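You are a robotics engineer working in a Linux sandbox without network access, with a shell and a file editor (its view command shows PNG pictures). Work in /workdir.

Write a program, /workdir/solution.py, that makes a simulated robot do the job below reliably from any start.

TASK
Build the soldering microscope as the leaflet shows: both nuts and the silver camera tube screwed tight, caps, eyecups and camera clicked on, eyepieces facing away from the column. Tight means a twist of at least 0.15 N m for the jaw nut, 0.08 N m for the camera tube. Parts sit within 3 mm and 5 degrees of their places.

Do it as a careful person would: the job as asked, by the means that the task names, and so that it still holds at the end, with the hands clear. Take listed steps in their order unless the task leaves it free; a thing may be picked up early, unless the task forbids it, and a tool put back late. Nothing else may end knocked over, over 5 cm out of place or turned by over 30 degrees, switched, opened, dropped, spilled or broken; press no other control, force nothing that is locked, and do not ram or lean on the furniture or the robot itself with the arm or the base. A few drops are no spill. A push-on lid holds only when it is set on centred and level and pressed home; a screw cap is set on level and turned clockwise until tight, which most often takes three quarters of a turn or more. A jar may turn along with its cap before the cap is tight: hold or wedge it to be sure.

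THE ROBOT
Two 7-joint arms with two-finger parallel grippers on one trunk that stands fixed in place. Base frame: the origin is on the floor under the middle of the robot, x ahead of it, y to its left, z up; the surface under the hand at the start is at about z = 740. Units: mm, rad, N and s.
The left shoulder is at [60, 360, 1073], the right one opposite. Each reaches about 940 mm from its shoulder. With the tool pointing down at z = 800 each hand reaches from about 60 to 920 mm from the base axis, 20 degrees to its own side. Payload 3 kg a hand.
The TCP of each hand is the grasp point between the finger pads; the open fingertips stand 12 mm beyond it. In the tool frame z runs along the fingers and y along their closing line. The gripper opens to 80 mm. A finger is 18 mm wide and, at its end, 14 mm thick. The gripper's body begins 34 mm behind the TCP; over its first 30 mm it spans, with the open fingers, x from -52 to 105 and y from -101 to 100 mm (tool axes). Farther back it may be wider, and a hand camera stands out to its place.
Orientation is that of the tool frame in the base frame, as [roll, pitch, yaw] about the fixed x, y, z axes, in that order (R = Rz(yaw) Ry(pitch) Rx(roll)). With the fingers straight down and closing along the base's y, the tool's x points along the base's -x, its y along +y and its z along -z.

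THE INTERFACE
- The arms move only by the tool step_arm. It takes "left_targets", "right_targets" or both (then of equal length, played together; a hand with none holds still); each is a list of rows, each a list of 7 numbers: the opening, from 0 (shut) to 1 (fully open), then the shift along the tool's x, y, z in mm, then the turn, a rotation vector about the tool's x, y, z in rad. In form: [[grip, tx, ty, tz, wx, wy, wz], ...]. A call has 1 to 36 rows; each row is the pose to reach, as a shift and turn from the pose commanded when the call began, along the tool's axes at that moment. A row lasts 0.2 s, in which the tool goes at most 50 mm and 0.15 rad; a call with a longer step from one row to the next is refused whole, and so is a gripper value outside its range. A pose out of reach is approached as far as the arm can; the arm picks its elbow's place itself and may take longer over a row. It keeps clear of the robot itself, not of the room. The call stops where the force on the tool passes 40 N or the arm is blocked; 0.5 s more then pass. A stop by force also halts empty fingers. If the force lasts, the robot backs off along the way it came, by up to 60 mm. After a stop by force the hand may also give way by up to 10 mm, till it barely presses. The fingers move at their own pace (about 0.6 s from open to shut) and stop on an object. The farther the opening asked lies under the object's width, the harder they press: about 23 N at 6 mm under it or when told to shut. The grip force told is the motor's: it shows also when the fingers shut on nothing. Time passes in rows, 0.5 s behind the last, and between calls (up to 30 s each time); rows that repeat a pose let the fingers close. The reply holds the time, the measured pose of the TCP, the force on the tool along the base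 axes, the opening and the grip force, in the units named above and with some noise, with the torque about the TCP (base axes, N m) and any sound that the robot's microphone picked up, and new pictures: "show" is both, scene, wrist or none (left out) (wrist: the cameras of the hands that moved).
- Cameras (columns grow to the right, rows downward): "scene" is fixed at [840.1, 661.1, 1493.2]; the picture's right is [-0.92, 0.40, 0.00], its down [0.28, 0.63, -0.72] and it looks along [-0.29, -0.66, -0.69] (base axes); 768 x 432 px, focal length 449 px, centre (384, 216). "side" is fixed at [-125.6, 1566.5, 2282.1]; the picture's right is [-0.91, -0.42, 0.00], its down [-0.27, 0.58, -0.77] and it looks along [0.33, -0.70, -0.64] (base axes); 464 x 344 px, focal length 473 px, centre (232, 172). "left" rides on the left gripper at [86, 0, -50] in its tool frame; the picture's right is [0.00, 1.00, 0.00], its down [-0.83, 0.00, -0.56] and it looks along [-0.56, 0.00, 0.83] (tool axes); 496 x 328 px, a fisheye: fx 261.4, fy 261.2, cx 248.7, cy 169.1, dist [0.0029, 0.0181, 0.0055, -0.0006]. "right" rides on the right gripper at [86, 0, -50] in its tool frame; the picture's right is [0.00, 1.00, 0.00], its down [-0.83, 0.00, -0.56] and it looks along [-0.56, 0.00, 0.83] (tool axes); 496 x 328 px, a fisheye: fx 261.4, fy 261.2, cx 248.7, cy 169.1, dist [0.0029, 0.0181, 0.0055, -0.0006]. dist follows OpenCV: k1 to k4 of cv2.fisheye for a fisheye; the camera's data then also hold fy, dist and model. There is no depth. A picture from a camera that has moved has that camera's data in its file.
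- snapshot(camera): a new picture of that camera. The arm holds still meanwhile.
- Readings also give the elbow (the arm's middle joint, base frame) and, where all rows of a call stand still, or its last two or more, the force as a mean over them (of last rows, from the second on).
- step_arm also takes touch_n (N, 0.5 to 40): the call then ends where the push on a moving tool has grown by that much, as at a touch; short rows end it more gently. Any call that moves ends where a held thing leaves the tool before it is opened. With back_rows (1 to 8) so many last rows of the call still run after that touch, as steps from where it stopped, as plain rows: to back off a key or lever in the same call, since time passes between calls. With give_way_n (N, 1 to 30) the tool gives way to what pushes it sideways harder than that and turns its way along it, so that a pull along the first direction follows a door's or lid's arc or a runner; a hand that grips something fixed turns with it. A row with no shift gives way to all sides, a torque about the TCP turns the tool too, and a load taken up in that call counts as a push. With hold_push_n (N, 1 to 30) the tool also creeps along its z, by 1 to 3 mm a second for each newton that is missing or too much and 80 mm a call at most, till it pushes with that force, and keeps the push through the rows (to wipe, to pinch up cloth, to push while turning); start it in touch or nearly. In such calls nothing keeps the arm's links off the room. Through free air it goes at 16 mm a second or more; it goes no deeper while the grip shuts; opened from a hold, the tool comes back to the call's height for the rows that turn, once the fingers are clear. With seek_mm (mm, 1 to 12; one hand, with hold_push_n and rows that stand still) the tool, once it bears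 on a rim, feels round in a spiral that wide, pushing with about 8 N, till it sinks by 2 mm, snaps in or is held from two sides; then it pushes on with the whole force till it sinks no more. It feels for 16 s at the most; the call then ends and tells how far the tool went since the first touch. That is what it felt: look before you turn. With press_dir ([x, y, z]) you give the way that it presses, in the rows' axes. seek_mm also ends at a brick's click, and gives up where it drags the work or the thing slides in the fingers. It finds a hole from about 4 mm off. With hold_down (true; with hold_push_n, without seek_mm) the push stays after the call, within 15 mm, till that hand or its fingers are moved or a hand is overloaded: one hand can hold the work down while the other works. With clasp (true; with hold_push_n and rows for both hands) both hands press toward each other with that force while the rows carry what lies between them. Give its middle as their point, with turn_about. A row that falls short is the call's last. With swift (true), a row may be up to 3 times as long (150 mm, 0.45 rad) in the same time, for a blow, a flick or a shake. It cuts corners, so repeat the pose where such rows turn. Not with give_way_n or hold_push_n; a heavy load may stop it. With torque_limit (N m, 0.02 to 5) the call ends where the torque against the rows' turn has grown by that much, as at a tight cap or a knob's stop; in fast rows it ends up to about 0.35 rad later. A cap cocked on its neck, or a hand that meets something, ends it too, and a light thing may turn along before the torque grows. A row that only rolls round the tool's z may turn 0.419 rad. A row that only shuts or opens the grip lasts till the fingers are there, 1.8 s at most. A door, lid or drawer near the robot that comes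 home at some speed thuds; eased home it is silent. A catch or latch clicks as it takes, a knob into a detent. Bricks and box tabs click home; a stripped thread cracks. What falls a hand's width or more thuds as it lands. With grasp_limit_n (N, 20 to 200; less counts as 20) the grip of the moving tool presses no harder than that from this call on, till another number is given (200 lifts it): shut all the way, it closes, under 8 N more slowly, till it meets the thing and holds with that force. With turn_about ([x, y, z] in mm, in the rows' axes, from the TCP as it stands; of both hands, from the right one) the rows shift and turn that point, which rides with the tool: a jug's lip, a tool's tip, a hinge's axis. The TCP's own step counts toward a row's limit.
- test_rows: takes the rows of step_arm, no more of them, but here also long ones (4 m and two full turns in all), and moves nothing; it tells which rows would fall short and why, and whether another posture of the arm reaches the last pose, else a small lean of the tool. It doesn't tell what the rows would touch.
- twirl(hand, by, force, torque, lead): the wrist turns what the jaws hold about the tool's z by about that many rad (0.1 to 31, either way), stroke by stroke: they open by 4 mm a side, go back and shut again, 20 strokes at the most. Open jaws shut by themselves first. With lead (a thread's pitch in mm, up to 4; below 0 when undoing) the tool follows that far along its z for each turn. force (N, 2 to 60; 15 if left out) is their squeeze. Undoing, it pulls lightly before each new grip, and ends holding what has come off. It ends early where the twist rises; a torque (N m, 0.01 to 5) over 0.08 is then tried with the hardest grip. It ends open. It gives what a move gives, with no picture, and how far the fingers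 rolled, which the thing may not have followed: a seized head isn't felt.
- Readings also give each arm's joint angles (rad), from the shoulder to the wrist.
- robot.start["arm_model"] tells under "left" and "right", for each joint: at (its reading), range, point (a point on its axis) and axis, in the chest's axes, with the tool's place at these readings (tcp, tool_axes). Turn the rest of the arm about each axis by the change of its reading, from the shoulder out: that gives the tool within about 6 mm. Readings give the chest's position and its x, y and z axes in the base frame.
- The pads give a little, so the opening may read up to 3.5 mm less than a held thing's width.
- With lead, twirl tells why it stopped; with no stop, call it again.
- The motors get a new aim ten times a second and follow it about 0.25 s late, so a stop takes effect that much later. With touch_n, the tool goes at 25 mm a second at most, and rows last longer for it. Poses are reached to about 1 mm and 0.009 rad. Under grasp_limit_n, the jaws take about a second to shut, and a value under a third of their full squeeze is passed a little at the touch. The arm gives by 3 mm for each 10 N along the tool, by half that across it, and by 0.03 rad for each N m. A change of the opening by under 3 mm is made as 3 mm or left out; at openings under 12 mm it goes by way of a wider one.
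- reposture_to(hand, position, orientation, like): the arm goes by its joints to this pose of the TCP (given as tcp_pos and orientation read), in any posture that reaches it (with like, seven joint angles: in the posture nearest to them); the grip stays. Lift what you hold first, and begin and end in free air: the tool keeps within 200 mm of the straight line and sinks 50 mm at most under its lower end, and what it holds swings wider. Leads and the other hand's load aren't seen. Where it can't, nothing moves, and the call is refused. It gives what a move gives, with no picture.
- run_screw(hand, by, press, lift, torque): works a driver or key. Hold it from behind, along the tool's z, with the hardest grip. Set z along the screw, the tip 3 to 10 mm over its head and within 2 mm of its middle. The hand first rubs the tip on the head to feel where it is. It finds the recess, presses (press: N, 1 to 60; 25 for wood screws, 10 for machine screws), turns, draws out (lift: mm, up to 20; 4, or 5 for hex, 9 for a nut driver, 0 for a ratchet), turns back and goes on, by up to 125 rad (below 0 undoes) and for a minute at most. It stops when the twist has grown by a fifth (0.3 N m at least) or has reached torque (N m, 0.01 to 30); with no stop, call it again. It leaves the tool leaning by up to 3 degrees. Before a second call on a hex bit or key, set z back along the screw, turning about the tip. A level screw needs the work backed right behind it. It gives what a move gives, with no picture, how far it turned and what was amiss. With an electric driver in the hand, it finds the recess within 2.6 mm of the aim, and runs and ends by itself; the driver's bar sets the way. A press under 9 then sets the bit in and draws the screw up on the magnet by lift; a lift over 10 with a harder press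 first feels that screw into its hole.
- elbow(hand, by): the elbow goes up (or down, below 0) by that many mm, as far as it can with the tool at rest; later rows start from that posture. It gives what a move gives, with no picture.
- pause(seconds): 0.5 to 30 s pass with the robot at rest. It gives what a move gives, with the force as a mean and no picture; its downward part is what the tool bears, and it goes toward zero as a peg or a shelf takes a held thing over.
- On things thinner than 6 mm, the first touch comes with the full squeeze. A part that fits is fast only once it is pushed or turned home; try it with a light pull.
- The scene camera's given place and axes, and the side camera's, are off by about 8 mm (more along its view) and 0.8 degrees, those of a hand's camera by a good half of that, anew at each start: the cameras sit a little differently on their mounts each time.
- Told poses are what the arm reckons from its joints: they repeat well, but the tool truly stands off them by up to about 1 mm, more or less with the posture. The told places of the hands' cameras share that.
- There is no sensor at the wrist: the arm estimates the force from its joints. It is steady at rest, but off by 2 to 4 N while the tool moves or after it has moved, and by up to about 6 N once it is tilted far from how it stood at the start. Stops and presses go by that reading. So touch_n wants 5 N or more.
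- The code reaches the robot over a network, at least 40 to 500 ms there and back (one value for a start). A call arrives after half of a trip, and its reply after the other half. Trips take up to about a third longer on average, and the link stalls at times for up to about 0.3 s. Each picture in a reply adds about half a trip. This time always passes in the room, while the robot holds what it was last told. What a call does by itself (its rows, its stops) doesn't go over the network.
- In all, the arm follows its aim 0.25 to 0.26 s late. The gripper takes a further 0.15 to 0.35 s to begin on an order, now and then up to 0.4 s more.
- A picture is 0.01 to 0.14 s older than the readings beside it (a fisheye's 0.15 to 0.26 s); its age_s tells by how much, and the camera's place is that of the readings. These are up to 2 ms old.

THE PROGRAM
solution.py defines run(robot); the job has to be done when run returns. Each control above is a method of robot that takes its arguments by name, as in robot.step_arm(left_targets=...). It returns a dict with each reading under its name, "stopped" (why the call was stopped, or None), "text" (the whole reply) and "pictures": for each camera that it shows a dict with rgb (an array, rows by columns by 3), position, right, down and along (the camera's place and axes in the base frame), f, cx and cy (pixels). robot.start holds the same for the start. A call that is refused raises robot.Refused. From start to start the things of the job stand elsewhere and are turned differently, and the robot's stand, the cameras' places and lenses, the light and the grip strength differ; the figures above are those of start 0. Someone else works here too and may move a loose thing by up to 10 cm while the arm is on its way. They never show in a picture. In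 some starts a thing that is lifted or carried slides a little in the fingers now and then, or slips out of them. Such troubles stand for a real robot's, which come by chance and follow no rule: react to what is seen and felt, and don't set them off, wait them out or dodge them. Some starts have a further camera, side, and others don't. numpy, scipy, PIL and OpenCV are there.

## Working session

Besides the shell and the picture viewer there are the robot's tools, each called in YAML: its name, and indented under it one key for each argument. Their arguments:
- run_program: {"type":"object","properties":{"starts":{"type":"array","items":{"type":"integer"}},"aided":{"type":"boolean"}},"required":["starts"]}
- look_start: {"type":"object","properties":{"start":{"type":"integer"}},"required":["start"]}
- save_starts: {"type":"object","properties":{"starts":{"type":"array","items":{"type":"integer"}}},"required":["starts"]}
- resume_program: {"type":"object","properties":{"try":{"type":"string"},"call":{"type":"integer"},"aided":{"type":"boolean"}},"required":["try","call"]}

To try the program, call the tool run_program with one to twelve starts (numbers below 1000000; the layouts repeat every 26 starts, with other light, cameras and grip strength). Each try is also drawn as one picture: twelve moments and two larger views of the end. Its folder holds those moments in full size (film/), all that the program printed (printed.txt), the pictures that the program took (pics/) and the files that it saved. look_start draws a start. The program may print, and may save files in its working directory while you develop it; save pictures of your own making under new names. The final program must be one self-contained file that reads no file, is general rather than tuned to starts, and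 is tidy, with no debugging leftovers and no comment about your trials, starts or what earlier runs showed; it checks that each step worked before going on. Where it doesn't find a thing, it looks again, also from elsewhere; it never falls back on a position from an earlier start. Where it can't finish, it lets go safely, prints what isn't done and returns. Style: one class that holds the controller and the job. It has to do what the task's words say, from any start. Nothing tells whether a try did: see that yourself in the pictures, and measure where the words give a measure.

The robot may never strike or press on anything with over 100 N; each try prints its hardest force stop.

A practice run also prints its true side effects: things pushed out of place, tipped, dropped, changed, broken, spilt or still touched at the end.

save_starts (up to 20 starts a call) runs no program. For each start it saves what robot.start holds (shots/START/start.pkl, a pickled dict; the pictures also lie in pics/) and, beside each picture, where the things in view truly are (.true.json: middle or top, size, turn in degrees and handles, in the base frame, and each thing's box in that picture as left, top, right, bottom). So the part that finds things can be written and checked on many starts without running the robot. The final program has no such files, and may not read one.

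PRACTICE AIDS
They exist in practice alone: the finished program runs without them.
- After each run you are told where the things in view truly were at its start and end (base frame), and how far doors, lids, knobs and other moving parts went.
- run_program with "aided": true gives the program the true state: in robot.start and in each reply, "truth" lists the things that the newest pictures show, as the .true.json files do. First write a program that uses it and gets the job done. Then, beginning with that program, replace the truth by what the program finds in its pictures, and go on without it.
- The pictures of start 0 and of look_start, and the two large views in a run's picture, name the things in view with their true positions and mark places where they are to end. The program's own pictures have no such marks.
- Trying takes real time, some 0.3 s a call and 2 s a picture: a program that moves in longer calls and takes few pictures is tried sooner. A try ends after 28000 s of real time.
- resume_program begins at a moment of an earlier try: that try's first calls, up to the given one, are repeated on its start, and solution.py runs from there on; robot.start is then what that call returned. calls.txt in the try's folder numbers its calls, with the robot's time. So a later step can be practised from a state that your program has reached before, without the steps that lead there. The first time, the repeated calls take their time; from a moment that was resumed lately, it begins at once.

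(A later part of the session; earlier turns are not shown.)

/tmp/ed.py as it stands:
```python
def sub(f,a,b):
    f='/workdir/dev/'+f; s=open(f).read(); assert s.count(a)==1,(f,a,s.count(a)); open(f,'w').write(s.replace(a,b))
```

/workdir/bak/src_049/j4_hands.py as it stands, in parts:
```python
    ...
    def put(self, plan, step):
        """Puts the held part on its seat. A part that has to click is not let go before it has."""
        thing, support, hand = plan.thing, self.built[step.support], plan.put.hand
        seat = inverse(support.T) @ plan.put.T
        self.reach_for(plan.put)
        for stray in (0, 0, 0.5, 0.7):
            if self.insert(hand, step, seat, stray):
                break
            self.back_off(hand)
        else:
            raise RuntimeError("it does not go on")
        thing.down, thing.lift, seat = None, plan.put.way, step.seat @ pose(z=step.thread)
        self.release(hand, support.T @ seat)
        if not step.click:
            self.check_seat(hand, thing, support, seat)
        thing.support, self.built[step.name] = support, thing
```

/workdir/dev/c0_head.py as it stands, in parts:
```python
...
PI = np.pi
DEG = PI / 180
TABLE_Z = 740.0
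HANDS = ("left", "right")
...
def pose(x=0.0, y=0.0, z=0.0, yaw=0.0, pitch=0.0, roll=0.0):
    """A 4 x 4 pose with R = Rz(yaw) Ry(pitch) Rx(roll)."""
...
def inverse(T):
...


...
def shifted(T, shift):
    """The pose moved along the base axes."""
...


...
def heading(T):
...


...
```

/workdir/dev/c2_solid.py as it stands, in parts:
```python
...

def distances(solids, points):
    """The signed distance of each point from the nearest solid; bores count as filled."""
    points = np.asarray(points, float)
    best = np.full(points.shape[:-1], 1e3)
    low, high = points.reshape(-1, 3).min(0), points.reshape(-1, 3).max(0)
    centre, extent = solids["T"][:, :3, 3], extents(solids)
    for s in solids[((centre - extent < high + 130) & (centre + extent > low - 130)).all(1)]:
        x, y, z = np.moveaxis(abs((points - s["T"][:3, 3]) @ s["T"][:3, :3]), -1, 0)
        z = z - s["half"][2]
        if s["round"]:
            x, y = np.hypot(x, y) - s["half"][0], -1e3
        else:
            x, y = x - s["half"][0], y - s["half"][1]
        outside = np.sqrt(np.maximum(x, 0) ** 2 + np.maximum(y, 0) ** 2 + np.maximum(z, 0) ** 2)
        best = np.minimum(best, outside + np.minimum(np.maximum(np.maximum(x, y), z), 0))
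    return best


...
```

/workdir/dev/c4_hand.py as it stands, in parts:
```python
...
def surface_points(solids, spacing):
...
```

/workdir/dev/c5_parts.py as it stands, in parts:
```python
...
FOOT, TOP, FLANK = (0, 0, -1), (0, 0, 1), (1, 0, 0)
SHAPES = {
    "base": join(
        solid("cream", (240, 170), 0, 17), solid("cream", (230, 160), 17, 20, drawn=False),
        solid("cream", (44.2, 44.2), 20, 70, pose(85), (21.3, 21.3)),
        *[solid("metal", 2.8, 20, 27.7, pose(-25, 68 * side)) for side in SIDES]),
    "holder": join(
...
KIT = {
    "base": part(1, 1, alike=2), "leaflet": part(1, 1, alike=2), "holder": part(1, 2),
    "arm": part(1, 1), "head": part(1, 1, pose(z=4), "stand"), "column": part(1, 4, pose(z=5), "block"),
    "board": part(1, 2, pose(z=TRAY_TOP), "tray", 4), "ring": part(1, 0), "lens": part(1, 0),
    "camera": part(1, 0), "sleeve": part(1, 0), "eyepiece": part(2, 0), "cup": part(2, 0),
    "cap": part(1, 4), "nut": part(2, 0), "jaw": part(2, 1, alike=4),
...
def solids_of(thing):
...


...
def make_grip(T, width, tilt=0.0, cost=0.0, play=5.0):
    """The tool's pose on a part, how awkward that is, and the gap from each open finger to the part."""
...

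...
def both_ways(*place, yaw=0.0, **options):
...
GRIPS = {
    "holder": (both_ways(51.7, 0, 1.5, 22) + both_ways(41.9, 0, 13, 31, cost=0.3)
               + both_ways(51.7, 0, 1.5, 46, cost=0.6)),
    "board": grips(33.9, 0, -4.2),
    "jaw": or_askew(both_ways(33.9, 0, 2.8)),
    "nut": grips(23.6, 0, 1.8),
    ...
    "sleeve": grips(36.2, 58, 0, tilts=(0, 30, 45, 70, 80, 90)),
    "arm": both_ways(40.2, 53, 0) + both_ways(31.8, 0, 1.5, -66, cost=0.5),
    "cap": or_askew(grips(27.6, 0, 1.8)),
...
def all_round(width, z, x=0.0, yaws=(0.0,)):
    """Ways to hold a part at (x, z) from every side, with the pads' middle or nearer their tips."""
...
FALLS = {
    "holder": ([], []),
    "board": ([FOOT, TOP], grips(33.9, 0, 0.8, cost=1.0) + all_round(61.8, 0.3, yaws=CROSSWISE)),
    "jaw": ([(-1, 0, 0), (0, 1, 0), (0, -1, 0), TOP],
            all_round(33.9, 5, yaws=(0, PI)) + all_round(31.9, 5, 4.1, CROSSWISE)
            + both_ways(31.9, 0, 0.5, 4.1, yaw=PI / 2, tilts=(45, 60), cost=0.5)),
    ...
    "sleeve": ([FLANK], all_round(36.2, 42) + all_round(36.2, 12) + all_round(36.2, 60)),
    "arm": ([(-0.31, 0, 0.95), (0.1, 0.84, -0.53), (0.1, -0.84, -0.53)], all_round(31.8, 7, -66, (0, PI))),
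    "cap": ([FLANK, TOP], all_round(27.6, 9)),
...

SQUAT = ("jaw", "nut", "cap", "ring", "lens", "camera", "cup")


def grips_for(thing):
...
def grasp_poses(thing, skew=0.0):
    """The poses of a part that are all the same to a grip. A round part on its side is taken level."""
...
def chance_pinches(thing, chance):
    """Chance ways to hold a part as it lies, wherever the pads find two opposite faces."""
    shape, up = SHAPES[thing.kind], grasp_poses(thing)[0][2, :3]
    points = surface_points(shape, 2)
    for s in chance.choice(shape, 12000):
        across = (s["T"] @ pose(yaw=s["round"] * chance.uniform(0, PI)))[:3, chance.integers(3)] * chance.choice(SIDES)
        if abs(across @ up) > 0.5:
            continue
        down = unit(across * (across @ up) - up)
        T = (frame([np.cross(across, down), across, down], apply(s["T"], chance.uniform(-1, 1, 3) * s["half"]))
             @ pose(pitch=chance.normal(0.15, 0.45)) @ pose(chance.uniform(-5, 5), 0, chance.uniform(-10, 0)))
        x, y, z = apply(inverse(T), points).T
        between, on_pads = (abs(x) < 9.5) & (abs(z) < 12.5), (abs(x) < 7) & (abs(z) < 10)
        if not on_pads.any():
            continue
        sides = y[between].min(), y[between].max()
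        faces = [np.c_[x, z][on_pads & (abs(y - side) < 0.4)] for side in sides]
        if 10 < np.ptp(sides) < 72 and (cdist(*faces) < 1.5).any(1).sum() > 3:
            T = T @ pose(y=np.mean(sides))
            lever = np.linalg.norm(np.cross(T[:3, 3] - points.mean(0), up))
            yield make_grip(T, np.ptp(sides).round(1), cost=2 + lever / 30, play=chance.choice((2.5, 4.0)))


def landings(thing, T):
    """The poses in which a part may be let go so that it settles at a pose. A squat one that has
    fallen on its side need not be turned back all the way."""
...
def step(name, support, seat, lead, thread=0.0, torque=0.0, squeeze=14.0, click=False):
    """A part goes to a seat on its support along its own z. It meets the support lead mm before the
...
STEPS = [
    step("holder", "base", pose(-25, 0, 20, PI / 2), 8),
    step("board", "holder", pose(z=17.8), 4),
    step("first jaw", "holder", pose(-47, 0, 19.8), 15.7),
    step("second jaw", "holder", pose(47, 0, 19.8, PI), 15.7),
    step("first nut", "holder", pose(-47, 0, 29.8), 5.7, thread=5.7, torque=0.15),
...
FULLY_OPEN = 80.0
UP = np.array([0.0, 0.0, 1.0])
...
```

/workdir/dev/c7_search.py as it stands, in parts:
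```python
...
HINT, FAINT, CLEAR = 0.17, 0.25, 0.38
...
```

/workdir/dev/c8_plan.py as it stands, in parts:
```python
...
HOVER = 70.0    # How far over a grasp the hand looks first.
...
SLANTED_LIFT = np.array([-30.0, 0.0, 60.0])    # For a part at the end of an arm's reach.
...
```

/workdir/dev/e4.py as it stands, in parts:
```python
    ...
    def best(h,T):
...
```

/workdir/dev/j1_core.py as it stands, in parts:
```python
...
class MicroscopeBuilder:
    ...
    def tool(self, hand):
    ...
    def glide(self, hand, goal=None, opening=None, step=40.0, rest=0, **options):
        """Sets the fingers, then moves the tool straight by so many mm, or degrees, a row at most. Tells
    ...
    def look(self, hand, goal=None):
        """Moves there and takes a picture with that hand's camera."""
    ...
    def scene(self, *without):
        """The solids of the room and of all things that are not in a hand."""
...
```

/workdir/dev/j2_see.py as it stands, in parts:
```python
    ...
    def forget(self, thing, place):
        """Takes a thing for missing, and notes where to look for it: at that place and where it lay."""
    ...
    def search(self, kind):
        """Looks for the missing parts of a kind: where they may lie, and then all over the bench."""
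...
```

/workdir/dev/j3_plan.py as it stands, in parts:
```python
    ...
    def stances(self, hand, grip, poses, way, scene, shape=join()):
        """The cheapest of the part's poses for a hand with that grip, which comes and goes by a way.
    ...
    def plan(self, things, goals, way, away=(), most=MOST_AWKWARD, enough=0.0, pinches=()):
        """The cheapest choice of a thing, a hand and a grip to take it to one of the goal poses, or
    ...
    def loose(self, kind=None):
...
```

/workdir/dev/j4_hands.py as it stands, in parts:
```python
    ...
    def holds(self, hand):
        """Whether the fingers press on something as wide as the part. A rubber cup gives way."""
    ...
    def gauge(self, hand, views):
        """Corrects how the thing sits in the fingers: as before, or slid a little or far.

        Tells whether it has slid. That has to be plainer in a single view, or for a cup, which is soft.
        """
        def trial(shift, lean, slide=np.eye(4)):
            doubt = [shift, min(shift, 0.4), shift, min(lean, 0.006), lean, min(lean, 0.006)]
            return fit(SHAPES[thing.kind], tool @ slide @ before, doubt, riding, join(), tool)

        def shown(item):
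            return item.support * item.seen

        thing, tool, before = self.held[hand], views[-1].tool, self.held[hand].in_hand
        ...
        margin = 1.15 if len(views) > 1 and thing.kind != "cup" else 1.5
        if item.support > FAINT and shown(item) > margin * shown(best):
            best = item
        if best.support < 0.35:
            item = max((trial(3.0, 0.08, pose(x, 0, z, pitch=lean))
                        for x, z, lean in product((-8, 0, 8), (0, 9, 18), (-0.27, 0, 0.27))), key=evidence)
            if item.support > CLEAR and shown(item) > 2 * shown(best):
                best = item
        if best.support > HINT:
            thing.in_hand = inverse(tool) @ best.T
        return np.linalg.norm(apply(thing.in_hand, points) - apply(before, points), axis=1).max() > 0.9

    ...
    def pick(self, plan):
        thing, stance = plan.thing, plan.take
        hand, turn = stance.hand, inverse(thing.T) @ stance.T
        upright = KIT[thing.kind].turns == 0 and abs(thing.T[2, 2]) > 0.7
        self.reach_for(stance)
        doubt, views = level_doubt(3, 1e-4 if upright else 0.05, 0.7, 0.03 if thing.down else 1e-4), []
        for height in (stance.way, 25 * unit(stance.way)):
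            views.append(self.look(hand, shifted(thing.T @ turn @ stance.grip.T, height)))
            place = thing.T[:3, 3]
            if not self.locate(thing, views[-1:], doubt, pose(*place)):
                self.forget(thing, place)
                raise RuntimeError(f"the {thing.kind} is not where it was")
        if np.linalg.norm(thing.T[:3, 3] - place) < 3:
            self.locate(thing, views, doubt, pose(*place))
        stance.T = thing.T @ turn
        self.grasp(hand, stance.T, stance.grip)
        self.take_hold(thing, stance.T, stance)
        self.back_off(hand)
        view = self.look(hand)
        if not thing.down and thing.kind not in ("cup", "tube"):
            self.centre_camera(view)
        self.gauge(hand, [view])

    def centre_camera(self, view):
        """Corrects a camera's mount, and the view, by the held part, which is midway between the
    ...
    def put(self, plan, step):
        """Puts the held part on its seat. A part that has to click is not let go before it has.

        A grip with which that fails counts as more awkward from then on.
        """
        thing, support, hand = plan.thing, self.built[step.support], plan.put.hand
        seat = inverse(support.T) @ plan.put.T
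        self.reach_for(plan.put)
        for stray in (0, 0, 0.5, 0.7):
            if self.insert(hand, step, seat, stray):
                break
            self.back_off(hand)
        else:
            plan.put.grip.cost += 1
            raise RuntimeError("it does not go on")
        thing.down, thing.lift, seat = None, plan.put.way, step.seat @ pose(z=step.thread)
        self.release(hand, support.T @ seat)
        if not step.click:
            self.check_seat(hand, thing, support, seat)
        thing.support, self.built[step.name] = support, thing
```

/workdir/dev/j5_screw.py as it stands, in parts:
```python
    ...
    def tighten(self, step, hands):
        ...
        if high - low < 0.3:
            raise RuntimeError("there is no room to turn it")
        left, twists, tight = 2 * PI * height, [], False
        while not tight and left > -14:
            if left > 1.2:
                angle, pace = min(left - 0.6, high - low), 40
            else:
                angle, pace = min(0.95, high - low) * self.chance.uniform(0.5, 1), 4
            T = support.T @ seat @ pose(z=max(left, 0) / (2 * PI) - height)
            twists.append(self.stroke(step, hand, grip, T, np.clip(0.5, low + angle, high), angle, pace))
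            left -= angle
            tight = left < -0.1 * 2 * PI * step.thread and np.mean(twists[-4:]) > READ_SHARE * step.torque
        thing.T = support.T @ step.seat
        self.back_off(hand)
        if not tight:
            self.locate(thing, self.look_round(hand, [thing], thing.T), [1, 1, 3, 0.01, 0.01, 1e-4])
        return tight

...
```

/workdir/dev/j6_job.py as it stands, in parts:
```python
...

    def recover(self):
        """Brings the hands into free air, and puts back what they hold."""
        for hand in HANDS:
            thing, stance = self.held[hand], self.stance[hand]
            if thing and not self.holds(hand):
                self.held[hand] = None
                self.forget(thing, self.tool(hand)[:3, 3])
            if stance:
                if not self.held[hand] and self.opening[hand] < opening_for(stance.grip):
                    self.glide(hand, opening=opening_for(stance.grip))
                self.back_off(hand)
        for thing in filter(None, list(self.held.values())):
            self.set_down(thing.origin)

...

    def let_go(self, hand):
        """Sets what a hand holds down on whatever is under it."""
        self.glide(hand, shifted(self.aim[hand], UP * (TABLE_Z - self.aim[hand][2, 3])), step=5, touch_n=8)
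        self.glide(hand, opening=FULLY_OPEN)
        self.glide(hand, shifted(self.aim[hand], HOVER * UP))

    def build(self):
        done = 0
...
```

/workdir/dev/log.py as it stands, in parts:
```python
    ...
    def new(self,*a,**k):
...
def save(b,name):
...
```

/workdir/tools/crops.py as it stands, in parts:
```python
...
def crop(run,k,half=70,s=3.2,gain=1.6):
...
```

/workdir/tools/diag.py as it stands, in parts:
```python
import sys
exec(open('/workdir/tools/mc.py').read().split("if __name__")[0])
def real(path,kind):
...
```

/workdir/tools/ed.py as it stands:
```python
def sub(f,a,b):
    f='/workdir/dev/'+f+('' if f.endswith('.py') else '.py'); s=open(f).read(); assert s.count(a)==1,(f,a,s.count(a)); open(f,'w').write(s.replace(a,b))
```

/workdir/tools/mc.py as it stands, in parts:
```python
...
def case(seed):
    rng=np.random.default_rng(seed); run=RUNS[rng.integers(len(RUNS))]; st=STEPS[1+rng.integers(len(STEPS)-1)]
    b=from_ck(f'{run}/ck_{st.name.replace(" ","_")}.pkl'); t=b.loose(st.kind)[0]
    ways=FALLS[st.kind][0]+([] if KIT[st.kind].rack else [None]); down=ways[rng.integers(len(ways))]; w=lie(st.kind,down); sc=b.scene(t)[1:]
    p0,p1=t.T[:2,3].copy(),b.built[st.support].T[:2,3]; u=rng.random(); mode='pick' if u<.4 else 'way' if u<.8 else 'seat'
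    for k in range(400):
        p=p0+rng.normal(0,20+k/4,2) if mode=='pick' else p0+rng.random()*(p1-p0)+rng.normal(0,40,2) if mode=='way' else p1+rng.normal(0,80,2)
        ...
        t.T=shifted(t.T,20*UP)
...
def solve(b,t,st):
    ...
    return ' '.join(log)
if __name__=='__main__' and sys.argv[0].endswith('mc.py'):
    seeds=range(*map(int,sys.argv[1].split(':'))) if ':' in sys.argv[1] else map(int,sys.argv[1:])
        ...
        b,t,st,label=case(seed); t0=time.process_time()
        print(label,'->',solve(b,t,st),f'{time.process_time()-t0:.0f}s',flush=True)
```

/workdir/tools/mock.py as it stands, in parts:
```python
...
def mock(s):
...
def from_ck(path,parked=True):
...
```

```bash
cd /workdir && python - <<'EOF'
exec(open('tools/ed.py').read())
sub('c5_parts','''    "arm": both_ways(40.2, 53, 0) + both_ways(31.8, 0, 1.5, -66, cost=0.5),''',
'''    "arm": (both_ways(40.2, 53, 0) + both_ways(31.8, 0, 1.5, -67, tilts=(0, 15, -15), cost=0.5)
            + both_ways(40.2, 0, 45.5, yaw=PI / 2, cost=1.0)),''')
sub('c5_parts','''    "arm": ([(-0.31, 0, 0.95), (0.1, 0.84, -0.53), (0.1, -0.84, -0.53)], all_round(31.8, 7, -66, (0, PI))),''',
'''    "arm": ([(-0.31, 0, 0.95), (0.1, 0.84, -0.53), (0.1, -0.84, -0.53), FLANK],
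            all_round(40.2, 29, yaws=(0, PI)) + both_ways(31.8, 7, -99, -67, tilts=(165, 180, -165))),''')
sub('c5_parts','''    """Chance ways to hold a part as it lies, wherever the pads find two opposite faces."""
    shape, up = SHAPES[thing.kind], grasp_poses(thing)[0][2, :3]
    points = surface_points(shape, 2)
''','''    """Chance ways to hold a part as it lies, wherever the pads find two opposite faces and its
    weight will not turn it between them."""
    shape, up = SHAPES[thing.kind], grasp_poses(thing)[0][2, :3]
    points, (volume, centre) = surface_points(shape, 2), bulk(shape)
''')
sub('c5_parts','''        if 10 < np.ptp(sides) < 72 and (cdist(*faces) < 1.5).any(1).sum() > 3:
            T = T @ pose(y=np.mean(sides))
            lever = np.linalg.norm(np.cross(T[:3, 3] - points.mean(0), up))
            yield make_grip(T, np.ptp(sides).round(1), cost=2 + lever / 30, play=chance.choice((2.5, 4.0)))
''','''        T = T @ pose(y=np.mean(sides))
        lever = np.cross(T[:3, 3] - centre, up)
        if (10 < np.ptp(sides) < 72 and (cdist(*faces) < 1.5).any(1).sum() > 3
                and volume * abs(lever @ across) < MOST_MOMENT):
            yield make_grip(T, np.ptp(sides).round(1), cost=2 + np.linalg.norm(lever) / 30,
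                            play=chance.choice((2.5, 4.0)))
''')
sub('c5_parts','''SQUAT = ("jaw", "nut", "cap", "ring", "lens", "camera", "cup")
''','''SQUAT = ("jaw", "nut", "cap", "ring", "lens", "camera", "cup")
MOST_MOMENT = 3e6    # The volume times its lever, in mm, that a pinch holds against turning.
''')
sub('c2_solid','''def distances(solids, points):''','''def bulk(solids):
    """The volume of solids and its centre."""
    outer = np.where(solids["round"], PI, 4) * solids["half"][:, :2].prod(1)
    inner = np.where(solids["round_bore"], PI, 4) * solids["bore"].prod(1)
    volumes = (outer - inner) * 2 * solids["half"][:, 2]
    return volumes.sum(), volumes @ solids["T"][:, :3, 3] / volumes.sum()


def distances(solids, points):''')
EOF
cat > tools/mv.py <<'EOF'
import sys
exec(open('/workdir/tools/mc.py').read().replace("sys.argv[0].endswith('mc.py')","False"))
RUNS=sorted(os.path.dirname(f) for f in glob.glob('/workdir/runs/049_*/ck_second_cup.pkl')+glob.glob('/workdir/runs/052_*/ck_second_cup.pkl'))
def case(seed):
    rng=np.random.default_rng(seed)
    while True:
        run=RUNS[rng.integers(len(RUNS))]; st=STEPS[rng.integers(len(STEPS))]
        b=from_ck(f'{run}/ck_{st.name.replace(" ","_")}.pkl'); ts=b.loose(st.kind)
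        if not ts or KIT[st.kind].rack: continue
        t=ts[rng.integers(len(ts))]; sc=b.scene(t)[1:]; T0=t.T.copy(); a=rng.uniform(0,7)
        t.T=shifted(T0,np.r_[np.cos(a),np.sin(a),0]*rng.uniform(50,100)); p=t.T[:3,3]
        far=min(np.linalg.norm(p[:2]-b.arms[h].point[0][:2]) for h in HANDS)
        if distances(sc,surface_points(solids_of(t),10)).min()>8 and p[0]>b.bounds[0]+15 and (far>800 or rng.random()<0.08): break
    for o in ts:
        if o is not t: o.support=o
    return b,t,st,f"{seed} {run[-3:]} {st.kind} {T0[:2,3].round().astype(int)}>{t.T[:2,3].round().astype(int)} yaw{heading(t.T)/DEG:.0f} far{far:.0f}"
for seed in (range(*map(int,sys.argv[1].split(':'))) if ':' in sys.argv[1] else map(int,sys.argv[1:])):
    b,t,st,label=case(seed); t0=time.process_time()
    print(label,'->',solve(b,t,st),f'{time.process_time()-t0:.0f}s',flush=True)
EOF
export OMP_NUM_THREADS=1 OPENBLAS_NUM_THREADS=1
python - <<'EOF'
exec(open('/workdir/tools/mock.py').read())
for k in GRIPS: v,c=bulk(SHAPES[k]); print(k,round(v),c.round(1),'lever',round(3e6/v))
EOF
(timeout 280 python tools/mv.py 0:50 > /tmp/mv0.txt 2>&1 &  timeout 280 python tools/mv.py 50:100 > /tmp/mv1.txt 2>&1; wait); cat /tmp/mv0.txt /tmp/mv1.txt | wc -l; cat /tmp/mv0.txt /tmp/mv1.txt | grep -v -- "-> ok[0-3]\." 
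```

```text
holder 124385 [-0.  -0.   8.4] lever 24
board 5520 [0.  0.  1.6] lever 543
jaw 10796 [3.2 0.  4.7] lever 278
nut 4567 [0.  0.  8.2] lever 657
column 80000 [  0.   0. 100.] lever 38
sleeve 26444 [ 0.  0. 35.] lever 113
arm 172887 [-36.   -0.   22.2] lever 17
cap 7332 [0.  0.  9.4] lever 409
ring 33077 [ 0.   0.  20.8] lever 91
lens 37345 [ 0.   0.  14.6] lever 80
head 326363 [-3.7 -0.  62.1] lever 9
tube 20234 [ 0.   0.  17.9] lever 148
camera 45172 [ 0.   0.  20.1] lever 66
eyepiece 24449 [ 0.   0.  25.1] lever 123
cup 4967 [0.  0.  7.8] lever 604
56
2 206 cup [ 603 -314]>[ 668 -309] yaw-0 far610 -> turn-0.7 ok2.6 27s
3 206 sleeve [836 179]>[902 228] yaw-0 far853 -> Al30/30:0.8 ok4.5 11s
7 183 tube [ 491 -305]>[ 502 -237] yaw-9 far459 -> Ar0/0:1.7 ok2.3 7s
11 206 sleeve [836 179]>[885 206] yaw-0 far840 -> Al30/30:0.7 ok4.5 11s
12 160 jaw [900 302]>[972 346] yaw29 far912 -> again FAIL 11s
13 178 eyepiece [807 -31]>[894 -58] yaw0 far887 -> again FAIL 33s
17 160 tube [ 855 -414]>[ 901 -437] yaw77 far845 -> Ar0/0:2.8 ok2.4 3s
21 206 cup [ 810 -180]>[819 -88] yaw-0 far807 -> turn-0.7 ok2.8 18s
26 170 sleeve [749 206]>[666 166] yaw0 far637 -> ok5.1 2s
30 172 sleeve [849  38]>[854 106] yaw-0 far833 -> ok6.1 1s
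31 172 sleeve [849  38]>[783  12] yaw-0 far803 -> Al30/30:0.9 ok4.8 13s
32 166 cap [852 196]>[916 216] yaw54 far868 -> ok4.6 0s
34 206 sleeve [836 179]>[865 268] yaw-0 far810 -> Al30/30:0.8 ok4.5 11s
36 166 tube [ 821 -231]>[ 893 -220] yaw-64 far845 -> Ar0/0:4.4 ok2.2 5s
38 160 tube [ 855 -414]>[ 886 -371] yaw77 far826 -> ok6.7 0s
44 172 sleeve [849  38]>[933  55] yaw-0 far925 -> again FAIL 55s
55 166 tube [ 821 -231]>[ 859 -315] yaw-64 far800 -> ok4.4 1s
56 160 jaw [900 302]>[872 238] yaw29 far821 -> A(column)l-30/-30:0.7 again FAIL 72s
58 172 eyepiece [ 764 -109]>[800 -55] yaw0 far801 -> again Ar0/0:10.9 ok0.2 131s
```

```bash
cd /workdir && python - <<'EOF'
import glob,re,numpy as np
n=0
for f in sorted(glob.glob('runs/0[345][0-9]_*/trace.txt')):
    if int(f[5:8])<36: continue
    L=[l for l in open(f).read().split('\n') if l.startswith(('* pick','* TROUBLE','* ASIDE'))]; n+=1
    for i,l in enumerate(L):
        m=re.match(r'\* TROUBLE the (\w+) is not (where it was|in the fingers)',l)
        if m and i and L[i-1].startswith('* pick '+m[1]):
            nxt=[x for x in L[i+1:] if x.startswith('* pick '+m[1])]
            if not nxt: continue
            a,b=(np.array(re.search(r'\[(.*?)\]',x)[1].split(),float) for x in (L[i-1],nxt[0]))
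            far=lambda p:min(np.hypot(p[0]-60,p[1]-s) for s in (360,-360))
            if np.linalg.norm(a-b)>15: print(f[5:17],m[1],m[2][:5],a[:2].round(),b[:2].round(),'d',round(np.linalg.norm(a-b)),'far',round(far(a)),'->',round(far(b)))
print(n)
EOF
```

```text
038_start119 ring where [ 789. -304.] [ 748. -335.] d 52 far 731 -> 688
039_start124 nut where [343. 100.] [404.  65.] d 71 far 384 -> 453
040_start126 arm in th [811. 291.] [814. 307.] d 16 far 754 -> 756
040_start129 eyepiece where [393. -62.] [312. -96.] d 88 far 447 -> 365
040_start131 eyepiece in th [ 751. -369.] [ 761. -380.] d 21 far 691 -> 702
040_start132 jaw where [404.  70.] [410. -20.] d 90 far 450 -> 488
040_start136 jaw where [729. 285.] [780. 299.] d 53 far 673 -> 722
041_start139 jaw where [476. 119.] [520. 200.] d 92 far 481 -> 487
041_start140 camera where [ 540. -470.] [ 603. -453.] d 65 far 492 -> 551
041_start141 jaw where [614. 335.] [539. 291.] d 86 far 554 -> 484
041_start143 sleeve where [ 579. -176.] [ 575. -245.] d 69 far 550 -> 528
041_start147 jaw where [323.  76.] [338.  -6.] d 84 far 387 -> 450
042_start150 eyepiece where [362. -49.] [ 323. -135.] d 94 far 434 -> 346
042_start152 cap where [408. -91.] [ 428. -138.] d 51 far 440 -> 430
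042_start158 cap where [729.  -3.] [822.  19.] d 96 far 758 -> 835
049_start162 ring in th [ 827. -403.] [ 802. -384.] d 31 far 768 -> 742
049_start162 eyepiece in th [568. 200.] [596. 191.] d 33 far 533 -> 561
049_start164 nut where [566. 365.] [549. 290.] d 77 far 506 -> 494
049_start167 arm where [560. 350.] [564. 321.] d 29 far 501 -> 506
049_start167 ring in th [ 856. -149.] [ 878. -185.] d 42 far 824 -> 837
049_start168 head in th [ 805. -142.] [ 816. -143.] d 48 far 776 -> 786
049_start181 nut where [375.  71.] [424. 132.] d 78 far 428 -> 429
050_start164 nut where [566. 365.] [549. 290.] d 77 far 506 -> 494
052_start169 ring in th [ 713. -437.] [ 662. -392.] d 68 far 657 -> 603
052_start171 arm where [847.  41.] [899.  98.] d 76 far 849 -> 879
052_start172 jaw where [414. 192.] [481. 244.] d 85 far 392 -> 437
052_start177 tube where [ 575. -322.] [ 485. -333.] d 91 far 517 -> 426
052_start178 holder in th [549. 373.] [613.  58.] d 322 far 489 -> 630
052_start182 cup where [ 544. -207.] [ 490. -259.] d 76 far 508 -> 442
052_start183 jaw where [358. 189.] [370. 107.] d 84 far 343 -> 400
77
```

```bash
cd /workdir && export OMP_NUM_THREADS=1 OPENBLAS_NUM_THREADS=1; cat > /tmp/dbg.py <<'EOF'
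import sys
src=open('/workdir/tools/mv.py').read(); exec(src[:src.index('for seed in (range')])
for seed in (56,13,12,44):
    b,t,st,label=case(seed); print(label,'base',b.built['base'].T[:2,3].round())
    print('  near',[(o.kind,o.T[:2,3].round().tolist(),round(distances(solids_of(o),surface_points(solids_of(t),10)).min())) for o in b.things if o is not t and distances(solids_of(o),surface_points(solids_of(t),10)).min()<130])
    for name,sc in (('empty',b.room),('full',b.scene(t))):
        r=[]
        for g in GRIPS[t.kind]+FALLS[t.kind][1]:
            for h in HANDS:
                for way in (HOVER*UP,SLANTED_LIFT):
                    s=b.stances(h,g,grasp_poses(t,g.skew),way,sc,SHAPES[t.kind])
                    if s.cost<np.inf: r.append((round(s.cost,1),h[0],round(g.tilt/DEG),g.width,g.skew,int(way[0]),any(g is x for x in GRIPS[t.kind])))
        print('  ',name,sorted(r)[:6])
EOF
python /tmp/dbg.py
```

```text
56 160 jaw [900 302]>[872 238] yaw29 far821 base [727.   9.]
  near [('base', [727.0, 9.0], 124), ('arm', [731.0, 274.0], 89), ('column', [883.0, 159.0], 46), ('block', [883.0, 159.0], 16), ('sleeve', [778.0, 189.0], 77)]
   empty [(np.float64(0.6), 'l', 30, 33.9, -0.2, -30, True), (np.float64(0.6), 'l', 30, 33.9, 0.0, -30, True), (np.float64(0.8), 'l', -15, 33.9, -0.2, -30, True), (np.float64(0.8), 'l', 30, 33.9, -0.2, 0, True), (np.float64(0.8), 'l', 30, 33.9, 0.0, 0, True), (np.float64(0.8), 'l', 30, 33.9, 0.2, -30, True)]
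   full []
13 178 eyepiece [807 -31]>[894 -58] yaw0 far887 base [616.  71.]
  near [('stand', [729.0, -119.0], 120), ('leaflet', [826.0, -285.0], 18)]
   empty [(np.float64(1.1), 'r', 45, 29.1, 0.0, -30, False), (np.float64(1.5), 'r', 45, 29.1, 0.0, 0, False), (np.float64(1.6), 'r', 45, 29.1, 0.0, -30, False), (np.float64(1.8), 'r', 45, 29.1, 0.0, 0, False), (np.float64(2.1), 'r', 45, 29.1, 0.0, -30, True), (np.float64(2.3), 'r', 45, 29.1, 0.0, 0, True)]
   full []
12 160 jaw [900 302]>[972 346] yaw29 far912 base [727.   9.]
  near []
   empty []
   full []
44 172 sleeve [849  38]>[933  55] yaw-0 far925 base [594. -44.]
  near [('leaflet', [850.0, -285.0], 118)]
   empty []
   full []
```

```bash
cd /workdir && python - <<'EOF'
exec(open('tools/ed.py').read())
sub('j4_hands','''        Tells whether it has slid. That has to be plainer in a single view, or for a cup, which is soft.
''','''        Tells whether it has slid, or None if the views do not show it. A slide has to be plainer in a
        single view, or for a cup, which is soft.
''')
sub('j4_hands','''        if best.support > HINT:
            thing.in_hand = inverse(tool) @ best.T
        return np''','''        if best.support < HINT:
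            return None
        thing.in_hand = inverse(tool) @ best.T
        return np''')
sub('j4_hands','''            self.centre_camera(view)
        self.gauge(hand, [view])
''','''            self.centre_camera(view)
        if self.gauge(hand, [view]) is None and not thing.down:
            raise RuntimeError(f"the {thing.kind} has turned in the fingers")
''')
sub('j4_hands','''        """Puts the held part on its seat. A part that has to click is not let go before it has.

        A grip with which that fails counts as more awkward from then on.
        """''','''        """Puts the held part on its seat. A part that has to click is not let go before it has."""''')
sub('j4_hands','''            plan.put.grip.cost += 1
''','')
sub('j6_job','''        """Brings the hands into free air, and puts back what they hold."""
        for hand in HANDS:
            thing, stance = self.held[hand], self.stance[hand]
            if thing and not self.holds(hand):
                self.held[hand] = None
                self.forget(thing, self.tool(hand)[:3, 3])
            if stance:''','''        """Brings the hands into free air, and puts back what they hold. That grip counts as more
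        awkward from then on. A part that has bumped and hangs in an unknown way is left there."""
        bumped = "force" in (self.now.get("stopped") or "")
        for hand in HANDS:
            thing, stance = self.held[hand], self.stance[hand]
            if thing:
                thing.origin.grip.cost += 0.7
                if not self.holds(hand):
                    self.lose(hand)
                elif bumped and not stance and self.gauge(hand, [self.look(hand)]) is None:
                    self.let_go(hand)
            if stance:''')
sub('j6_job','''    def recover(self):''','''    def lose(self, hand):
        thing, self.held[hand] = self.held[hand], None
        self.forget(thing, self.tool(hand)[:3, 3])

    def let_go(self, hand):
        """Sets what a hand holds down on whatever is under it."""
        self.glide(hand, shifted(self.aim[hand], UP * (TABLE_Z - self.aim[hand][2, 3])), step=5, touch_n=8)
        self.lose(hand)
        self.glide(hand, opening=FULLY_OPEN)
        self.glide(hand, shifted(self.aim[hand], HOVER * UP), step=10)

    def recover(self):''')
sub('j6_job','''    def let_go(self, hand):
        """Sets what a hand holds down on whatever is under it."""
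        self.glide(hand, shifted(self.aim[hand], UP * (TABLE_Z - self.aim[hand][2, 3])), step=5, touch_n=8)
        self.glide(hand, opening=FULLY_OPEN)
        self.glide(hand, shifted(self.aim[hand], HOVER * UP))

''','')
sub('j5_screw','''            T = support.T @ seat @ pose(z=max(left, 0) / (2 * PI) - height)
''','''            thing.T = support.T @ step.seat @ pose(z=max(left, 0) / (2 * PI))
            T = support.T @ seat @ pose(z=max(left, 0) / (2 * PI) - height)
''')
EOF
sed -n '/def tighten/,/def screw/p' dev/j5_screw.py; cat dev/r7.py dev/which.txt; grep -h "gauge" runs/04[2-8]_*/trace.txt | wc -l; ls runs | sed 's/_.*//' | uniq -c | tail -14
```

```text
    def tighten(self, step, hands):
        """Turns a part down its thread with one of these hands. Tells whether it is tight then.

        The pads slip at well over the torque that is asked, so slow strokes go on a tenth beyond
        the thread's end. The twist that is read rises and falls as they slip over the knurl, so
        these strokes differ in length, and only the mean of several counts.
        """
        thing, support = self.built[step.name], self.built[step.support]
        height = np.clip(self.offset(step)[2], 0, step.thread)
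        height = step.thread if height > step.thread - 1.5 else height
        scene = self.scene(thing) if len(hands) > 1 else self.obstacles(*hands, thing)
        stance = min((self.turning_stance(hand, step, height, scene) for hand in hands), key=lambda stance: stance.cost)
        if stance.cost > MOST_AWKWARD:
            raise RuntimeError(f"no hand can get at the {step.name}")
        hand, grip, seat = stance.hand, stance.grip, inverse(support.T) @ stance.T
        self.reach_for(stance)
        self.locate_work(support, thing.T, self.look_round(hand, self.near(support, thing.T), thing.T))
        self.glide(hand, support.T @ seat @ pose(z=20) @ grip.T)
        self.glide(hand, support.T @ seat @ grip.T, step=5, touch_n=8)
        low, high = self.free_turns(hand, support.T @ seat, grip, scene, 2.8)
        if high - low < 0.3:
            raise RuntimeError("there is no room to turn it")
        left, twists, tight = 2 * PI * height, [], False
        while not tight and left > -14:
            if left > 1.2:
                angle, pace = min(left - 0.6, high - low), 40
            else:
                angle, pace = min(0.95, high - low) * self.chance.uniform(0.5, 1), 4
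            thing.T = support.T @ step.seat @ pose(z=max(left, 0) / (2 * PI))
            T = support.T @ seat @ pose(z=max(left, 0) / (2 * PI) - height)
            twists.append(self.stroke(step, hand, grip, T, np.clip(0.5, low + angle, high), angle, pace))
            left -= angle
            tight = left < -0.1 * 2 * PI * step.thread and np.mean(twists[-4:]) > READ_SHARE * step.torque
        thing.T = support.T @ step.seat
        self.back_off(hand)
        if not tight:
            self.locate(thing, self.look_round(hand, [thing], thing.T), [1, 1, 3, 0.01, 0.01, 1e-4])
        return tight

    def screw(self, step):

def run(robot):
    resume(robot,open('/workdir/dev/which.txt').read().strip(),'first nut','second nut')
    print(' '.join(l.split()[3] if 'stroke' in l else '|' for l in open('trace.txt') if l.startswith(('* stroke 0','* screw'))))
049_start164
1481
      6 039
     12 040
     12 041
     10 042
      1 043
      1 044
      1 045
      1 046
      1 047
      1 048
     12 049
      1 050
      1 051
     12 052
```

```bash
cd /workdir && python - <<'EOF'
exec(open('tools/ed.py').read())
sub('j4_hands',' is None and not thing.down:',' is None:')
EOF
cat > tools/ends.py <<'EOF'
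import sys,glob,json,numpy as np
from PIL import Image,ImageDraw
runs=sorted(glob.glob(f'/workdir/runs/{sys.argv[1]}_*')); W=Image.new('RGB',(4*400,((len(runs)+3)//4)*400)); 
import re
for i,r in enumerate(runs):
    f=sorted(glob.glob(r+'/film/*scene*.png') or glob.glob(r+'/film/*.png'))
    im=Image.open(f[-1]).convert('RGB'); a=np.asarray(im).astype(int)
    red=(a[...,0]>1.9*a[...,1])&(a[...,0]>1.9*a[...,2])&(a[...,0]>70); red[:, int(a.shape[1]*.75):]=0; red[int(a.shape[0]*.7):]=0
    from scipy import ndimage as nd
    y,x=np.unravel_index(nd.uniform_filter(red.astype(float),9).argmax(),red.shape); s=a.shape[1]/768
    c=im.crop((int(x-75*s),int(y-25*s),int(x+95*s),int(y+145*s))).resize((400,400),Image.LANCZOS); ImageDraw.Draw(c).text((4,4),r[-12:],fill='yellow'); W.paste(c,(i%4*400,i//4*400))
W.save(f'/workdir/ends_{sys.argv[1]}.png'); print(f[-1],im.size)
EOF
ls runs/052_start169/film; python tools/ends.py 052
```

```text
00_0s.png
01_51s.png
02_111s.png
03_224s.png
04_348s.png
05_479s.png
06_738s.png
07_961s.png
08_1185s.png
09_1459s.png
10_1705s.png
11_1992s.png
/workdir/runs/052_start183/film/11_2203s.png (640, 400)
```

View /workdir/ends_052.png

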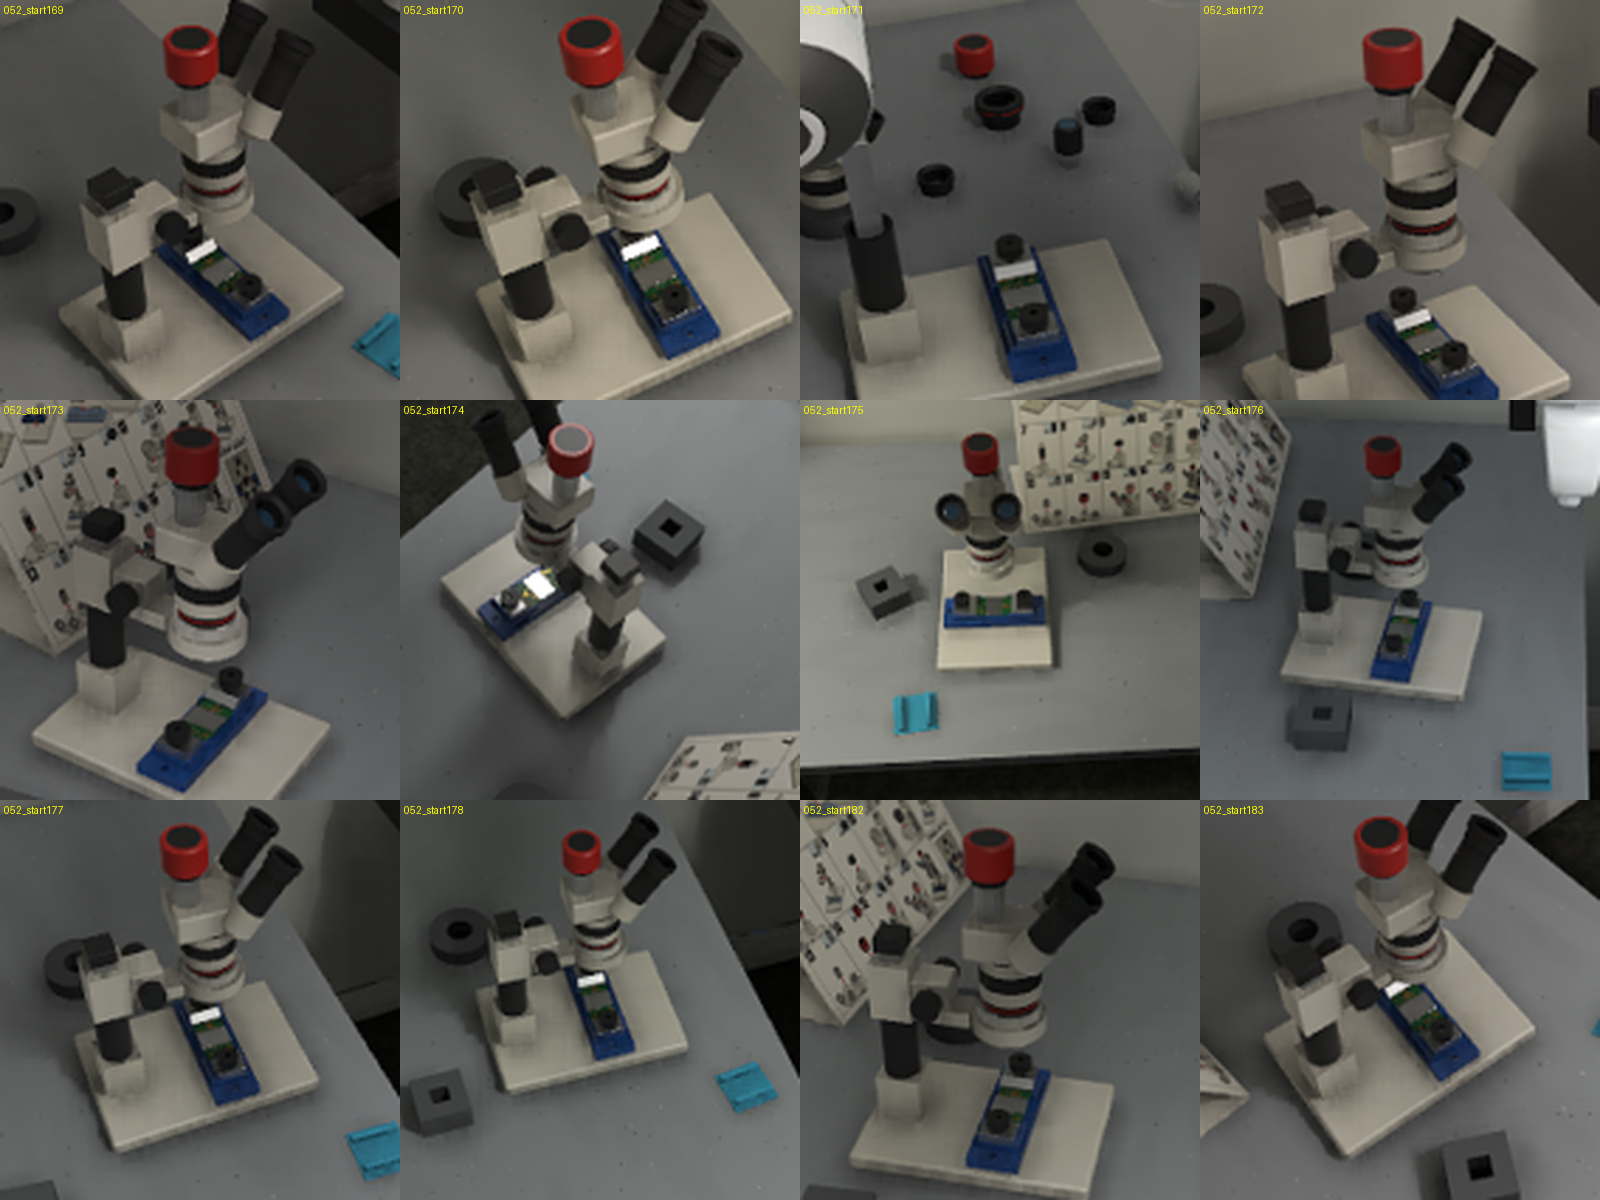

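```bash
cd /workdir && cat tools/offs.py | head -20; ls runs/052_start182; for r in 172 182; do echo == $r; grep -n "head error\|hold head\|^== before\|inserted" runs/052_start$r/trace.txt | tail -22 | cut -c1-130; done
```

```text
import sys,glob,re,collections
D=collections.defaultdict(list)
for f in sorted(sum((glob.glob(f'/workdir/runs/{n}*/trace.txt') for n in sys.argv[1:]),[])):
    s=f.split('start')[1].split('/')[0]; sup=ins=''
    for l in open(f):
        m=re.match(r'\s+\[(\d+)\] put \S+ sup (\S+)',l)
        if m: sup=m.group(2)
        if l.startswith('* inserted'): ins=l.split('[')[1].split(']')[0].split()
        if l.startswith('* off'):
            n=l[6:l.index('[')].split()[-1]; v=[float(x) for x in l.split('[')[1].split(']')[0].split()]
            D[n].append(f"{s}:{sup[1:]} {v[0]:.1f},{v[1]:.1f},{v[2]:.1f}({float(ins[2]):.1f})|{max(map(abs,v[3:5])):.1f},{v[5]:.1f}")
for k,v in D.items(): print(k.upper(),'  '.join(v))
brief.txt
calls.txt
ck_arm.pkl
ck_board.pkl
ck_camera.pkl
ck_cap.pkl
ck_column.pkl
ck_end.pkl
ck_first_cup.pkl
ck_first_eyepiece.pkl
ck_first_jaw.pkl
ck_first_nut.pkl
ck_head.pkl
ck_holder.pkl
ck_lens.pkl
ck_rest.pkl
ck_ring.pkl
ck_second_cup.pkl
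ck_second_eyepiece.pkl
ck_second_jaw.pkl
ck_second_nut.pkl
ck_sleeve.pkl
ck_survey.pkl
ck_tube.pkl
film
film.png
pics
printed.txt
rec.pkl
solution.py
trace.txt
truth.pkl
== 172
944:== before head call 622 clock 1370.6 cpu 234
981:* inserted True [ 0.01  0.84 -0.    0.48 -0.01  0.06] []
991:== before tube call 649 clock 1432.9 cpu 258
1032:* inserted True [-0.36  0.58  3.11  0.15 -0.18 -0.01] []
1059:* hold head left 29.6 70 0.5
1153:* head error 0.6
1154:== before camera call 745 clock 1639.7 cpu 285
1391:* inserted True [ 0.63 -1.14  0.6  -0.08 -0.23  0.03] ['heard: snap']
1395:== before first eyepiece call 915 clock 2055.9 cpu 444
1442:* inserted True [-4.43 -0.29  4.69  0.39  4.93 -0.06] []
1456:== before second eyepiece call 943 clock 2108.2 cpu 454
1499:* inserted True [ 0.6   0.32  0.47 -0.15 -0.05 -0.19] []
1513:== before first cup call 972 clock 2165.6 cpu 465
1565:* inserted True [-0.27 -1.3   0.22 -0.04  0.05  0.15] ['heard: snap']
1569:== before second cup call 1004 clock 2220.2 cpu 469
1623:* inserted False [ 0.29 -2.09 -0.92 -0.91 -0.84  0.02] []
1652:* inserted True [ 0.9  -0.77  0.2  -0.17 -0.03 -0.11] ['heard: snap']
1676:* head error 7.9
1714:* head error 3.7
1752:* head error 1.0
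1753:== before rest call 1089 clock 2407.8 cpu 547
1755:== before end call 1090 clock 2422.2 cpu 547
== 182
1044:* inserted True [-0.13 -0.46  0.51 -0.04  0.03 -0.01] []
1054:== before tube call 694 clock 1693.9 cpu 380
1098:* inserted True [ 0.15  0.25  2.72 -0.07  0.29  0.05] []
1125:* hold head right 29.6 70 0.6
1219:* head error -1.2
1220:== before camera call 794 clock 1941.5 cpu 410
1268:* inserted True [ 1.81 -0.24  0.64  0.05 -0.36 -0.12] ['heard: snap']
1272:== before first eyepiece call 824 clock 2008.1 cpu 416
1314:* inserted True [ 0.17 -0.38  0.32  0.1   0.27 -0.32] []
1328:== before second eyepiece call 852 clock 2065.7 cpu 421
1369:* inserted True [ 0.19 -0.05  1.51 -0.06  0.1  -0.01] []
1383:== before first cup call 879 clock 2122.7 cpu 430
1460:* inserted False [ 1.23 -2.98  6.83 -0.67 -0.01  0.19] []
1494:* inserted False [-1.54 -2.84  5.75 -0.57  0.27  0.16] []
1520:* inserted True [-0.93  0.05  0.17 -0.3  -0.15  0.09] ['heard: snap']
1524:== before second cup call 954 clock 2339.6 cpu 486
1575:* inserted True [-1.58 -0.84 -0.07 -0.22  0.2  -0.09] ['heard: snap']
1599:* head error -10.8
1638:* head error -4.0
1676:* head error 0.2
1677:== before rest call 1022 clock 2522.7 cpu 556
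1679:== before end call 1023 clock 2536.7 cpu 556
```

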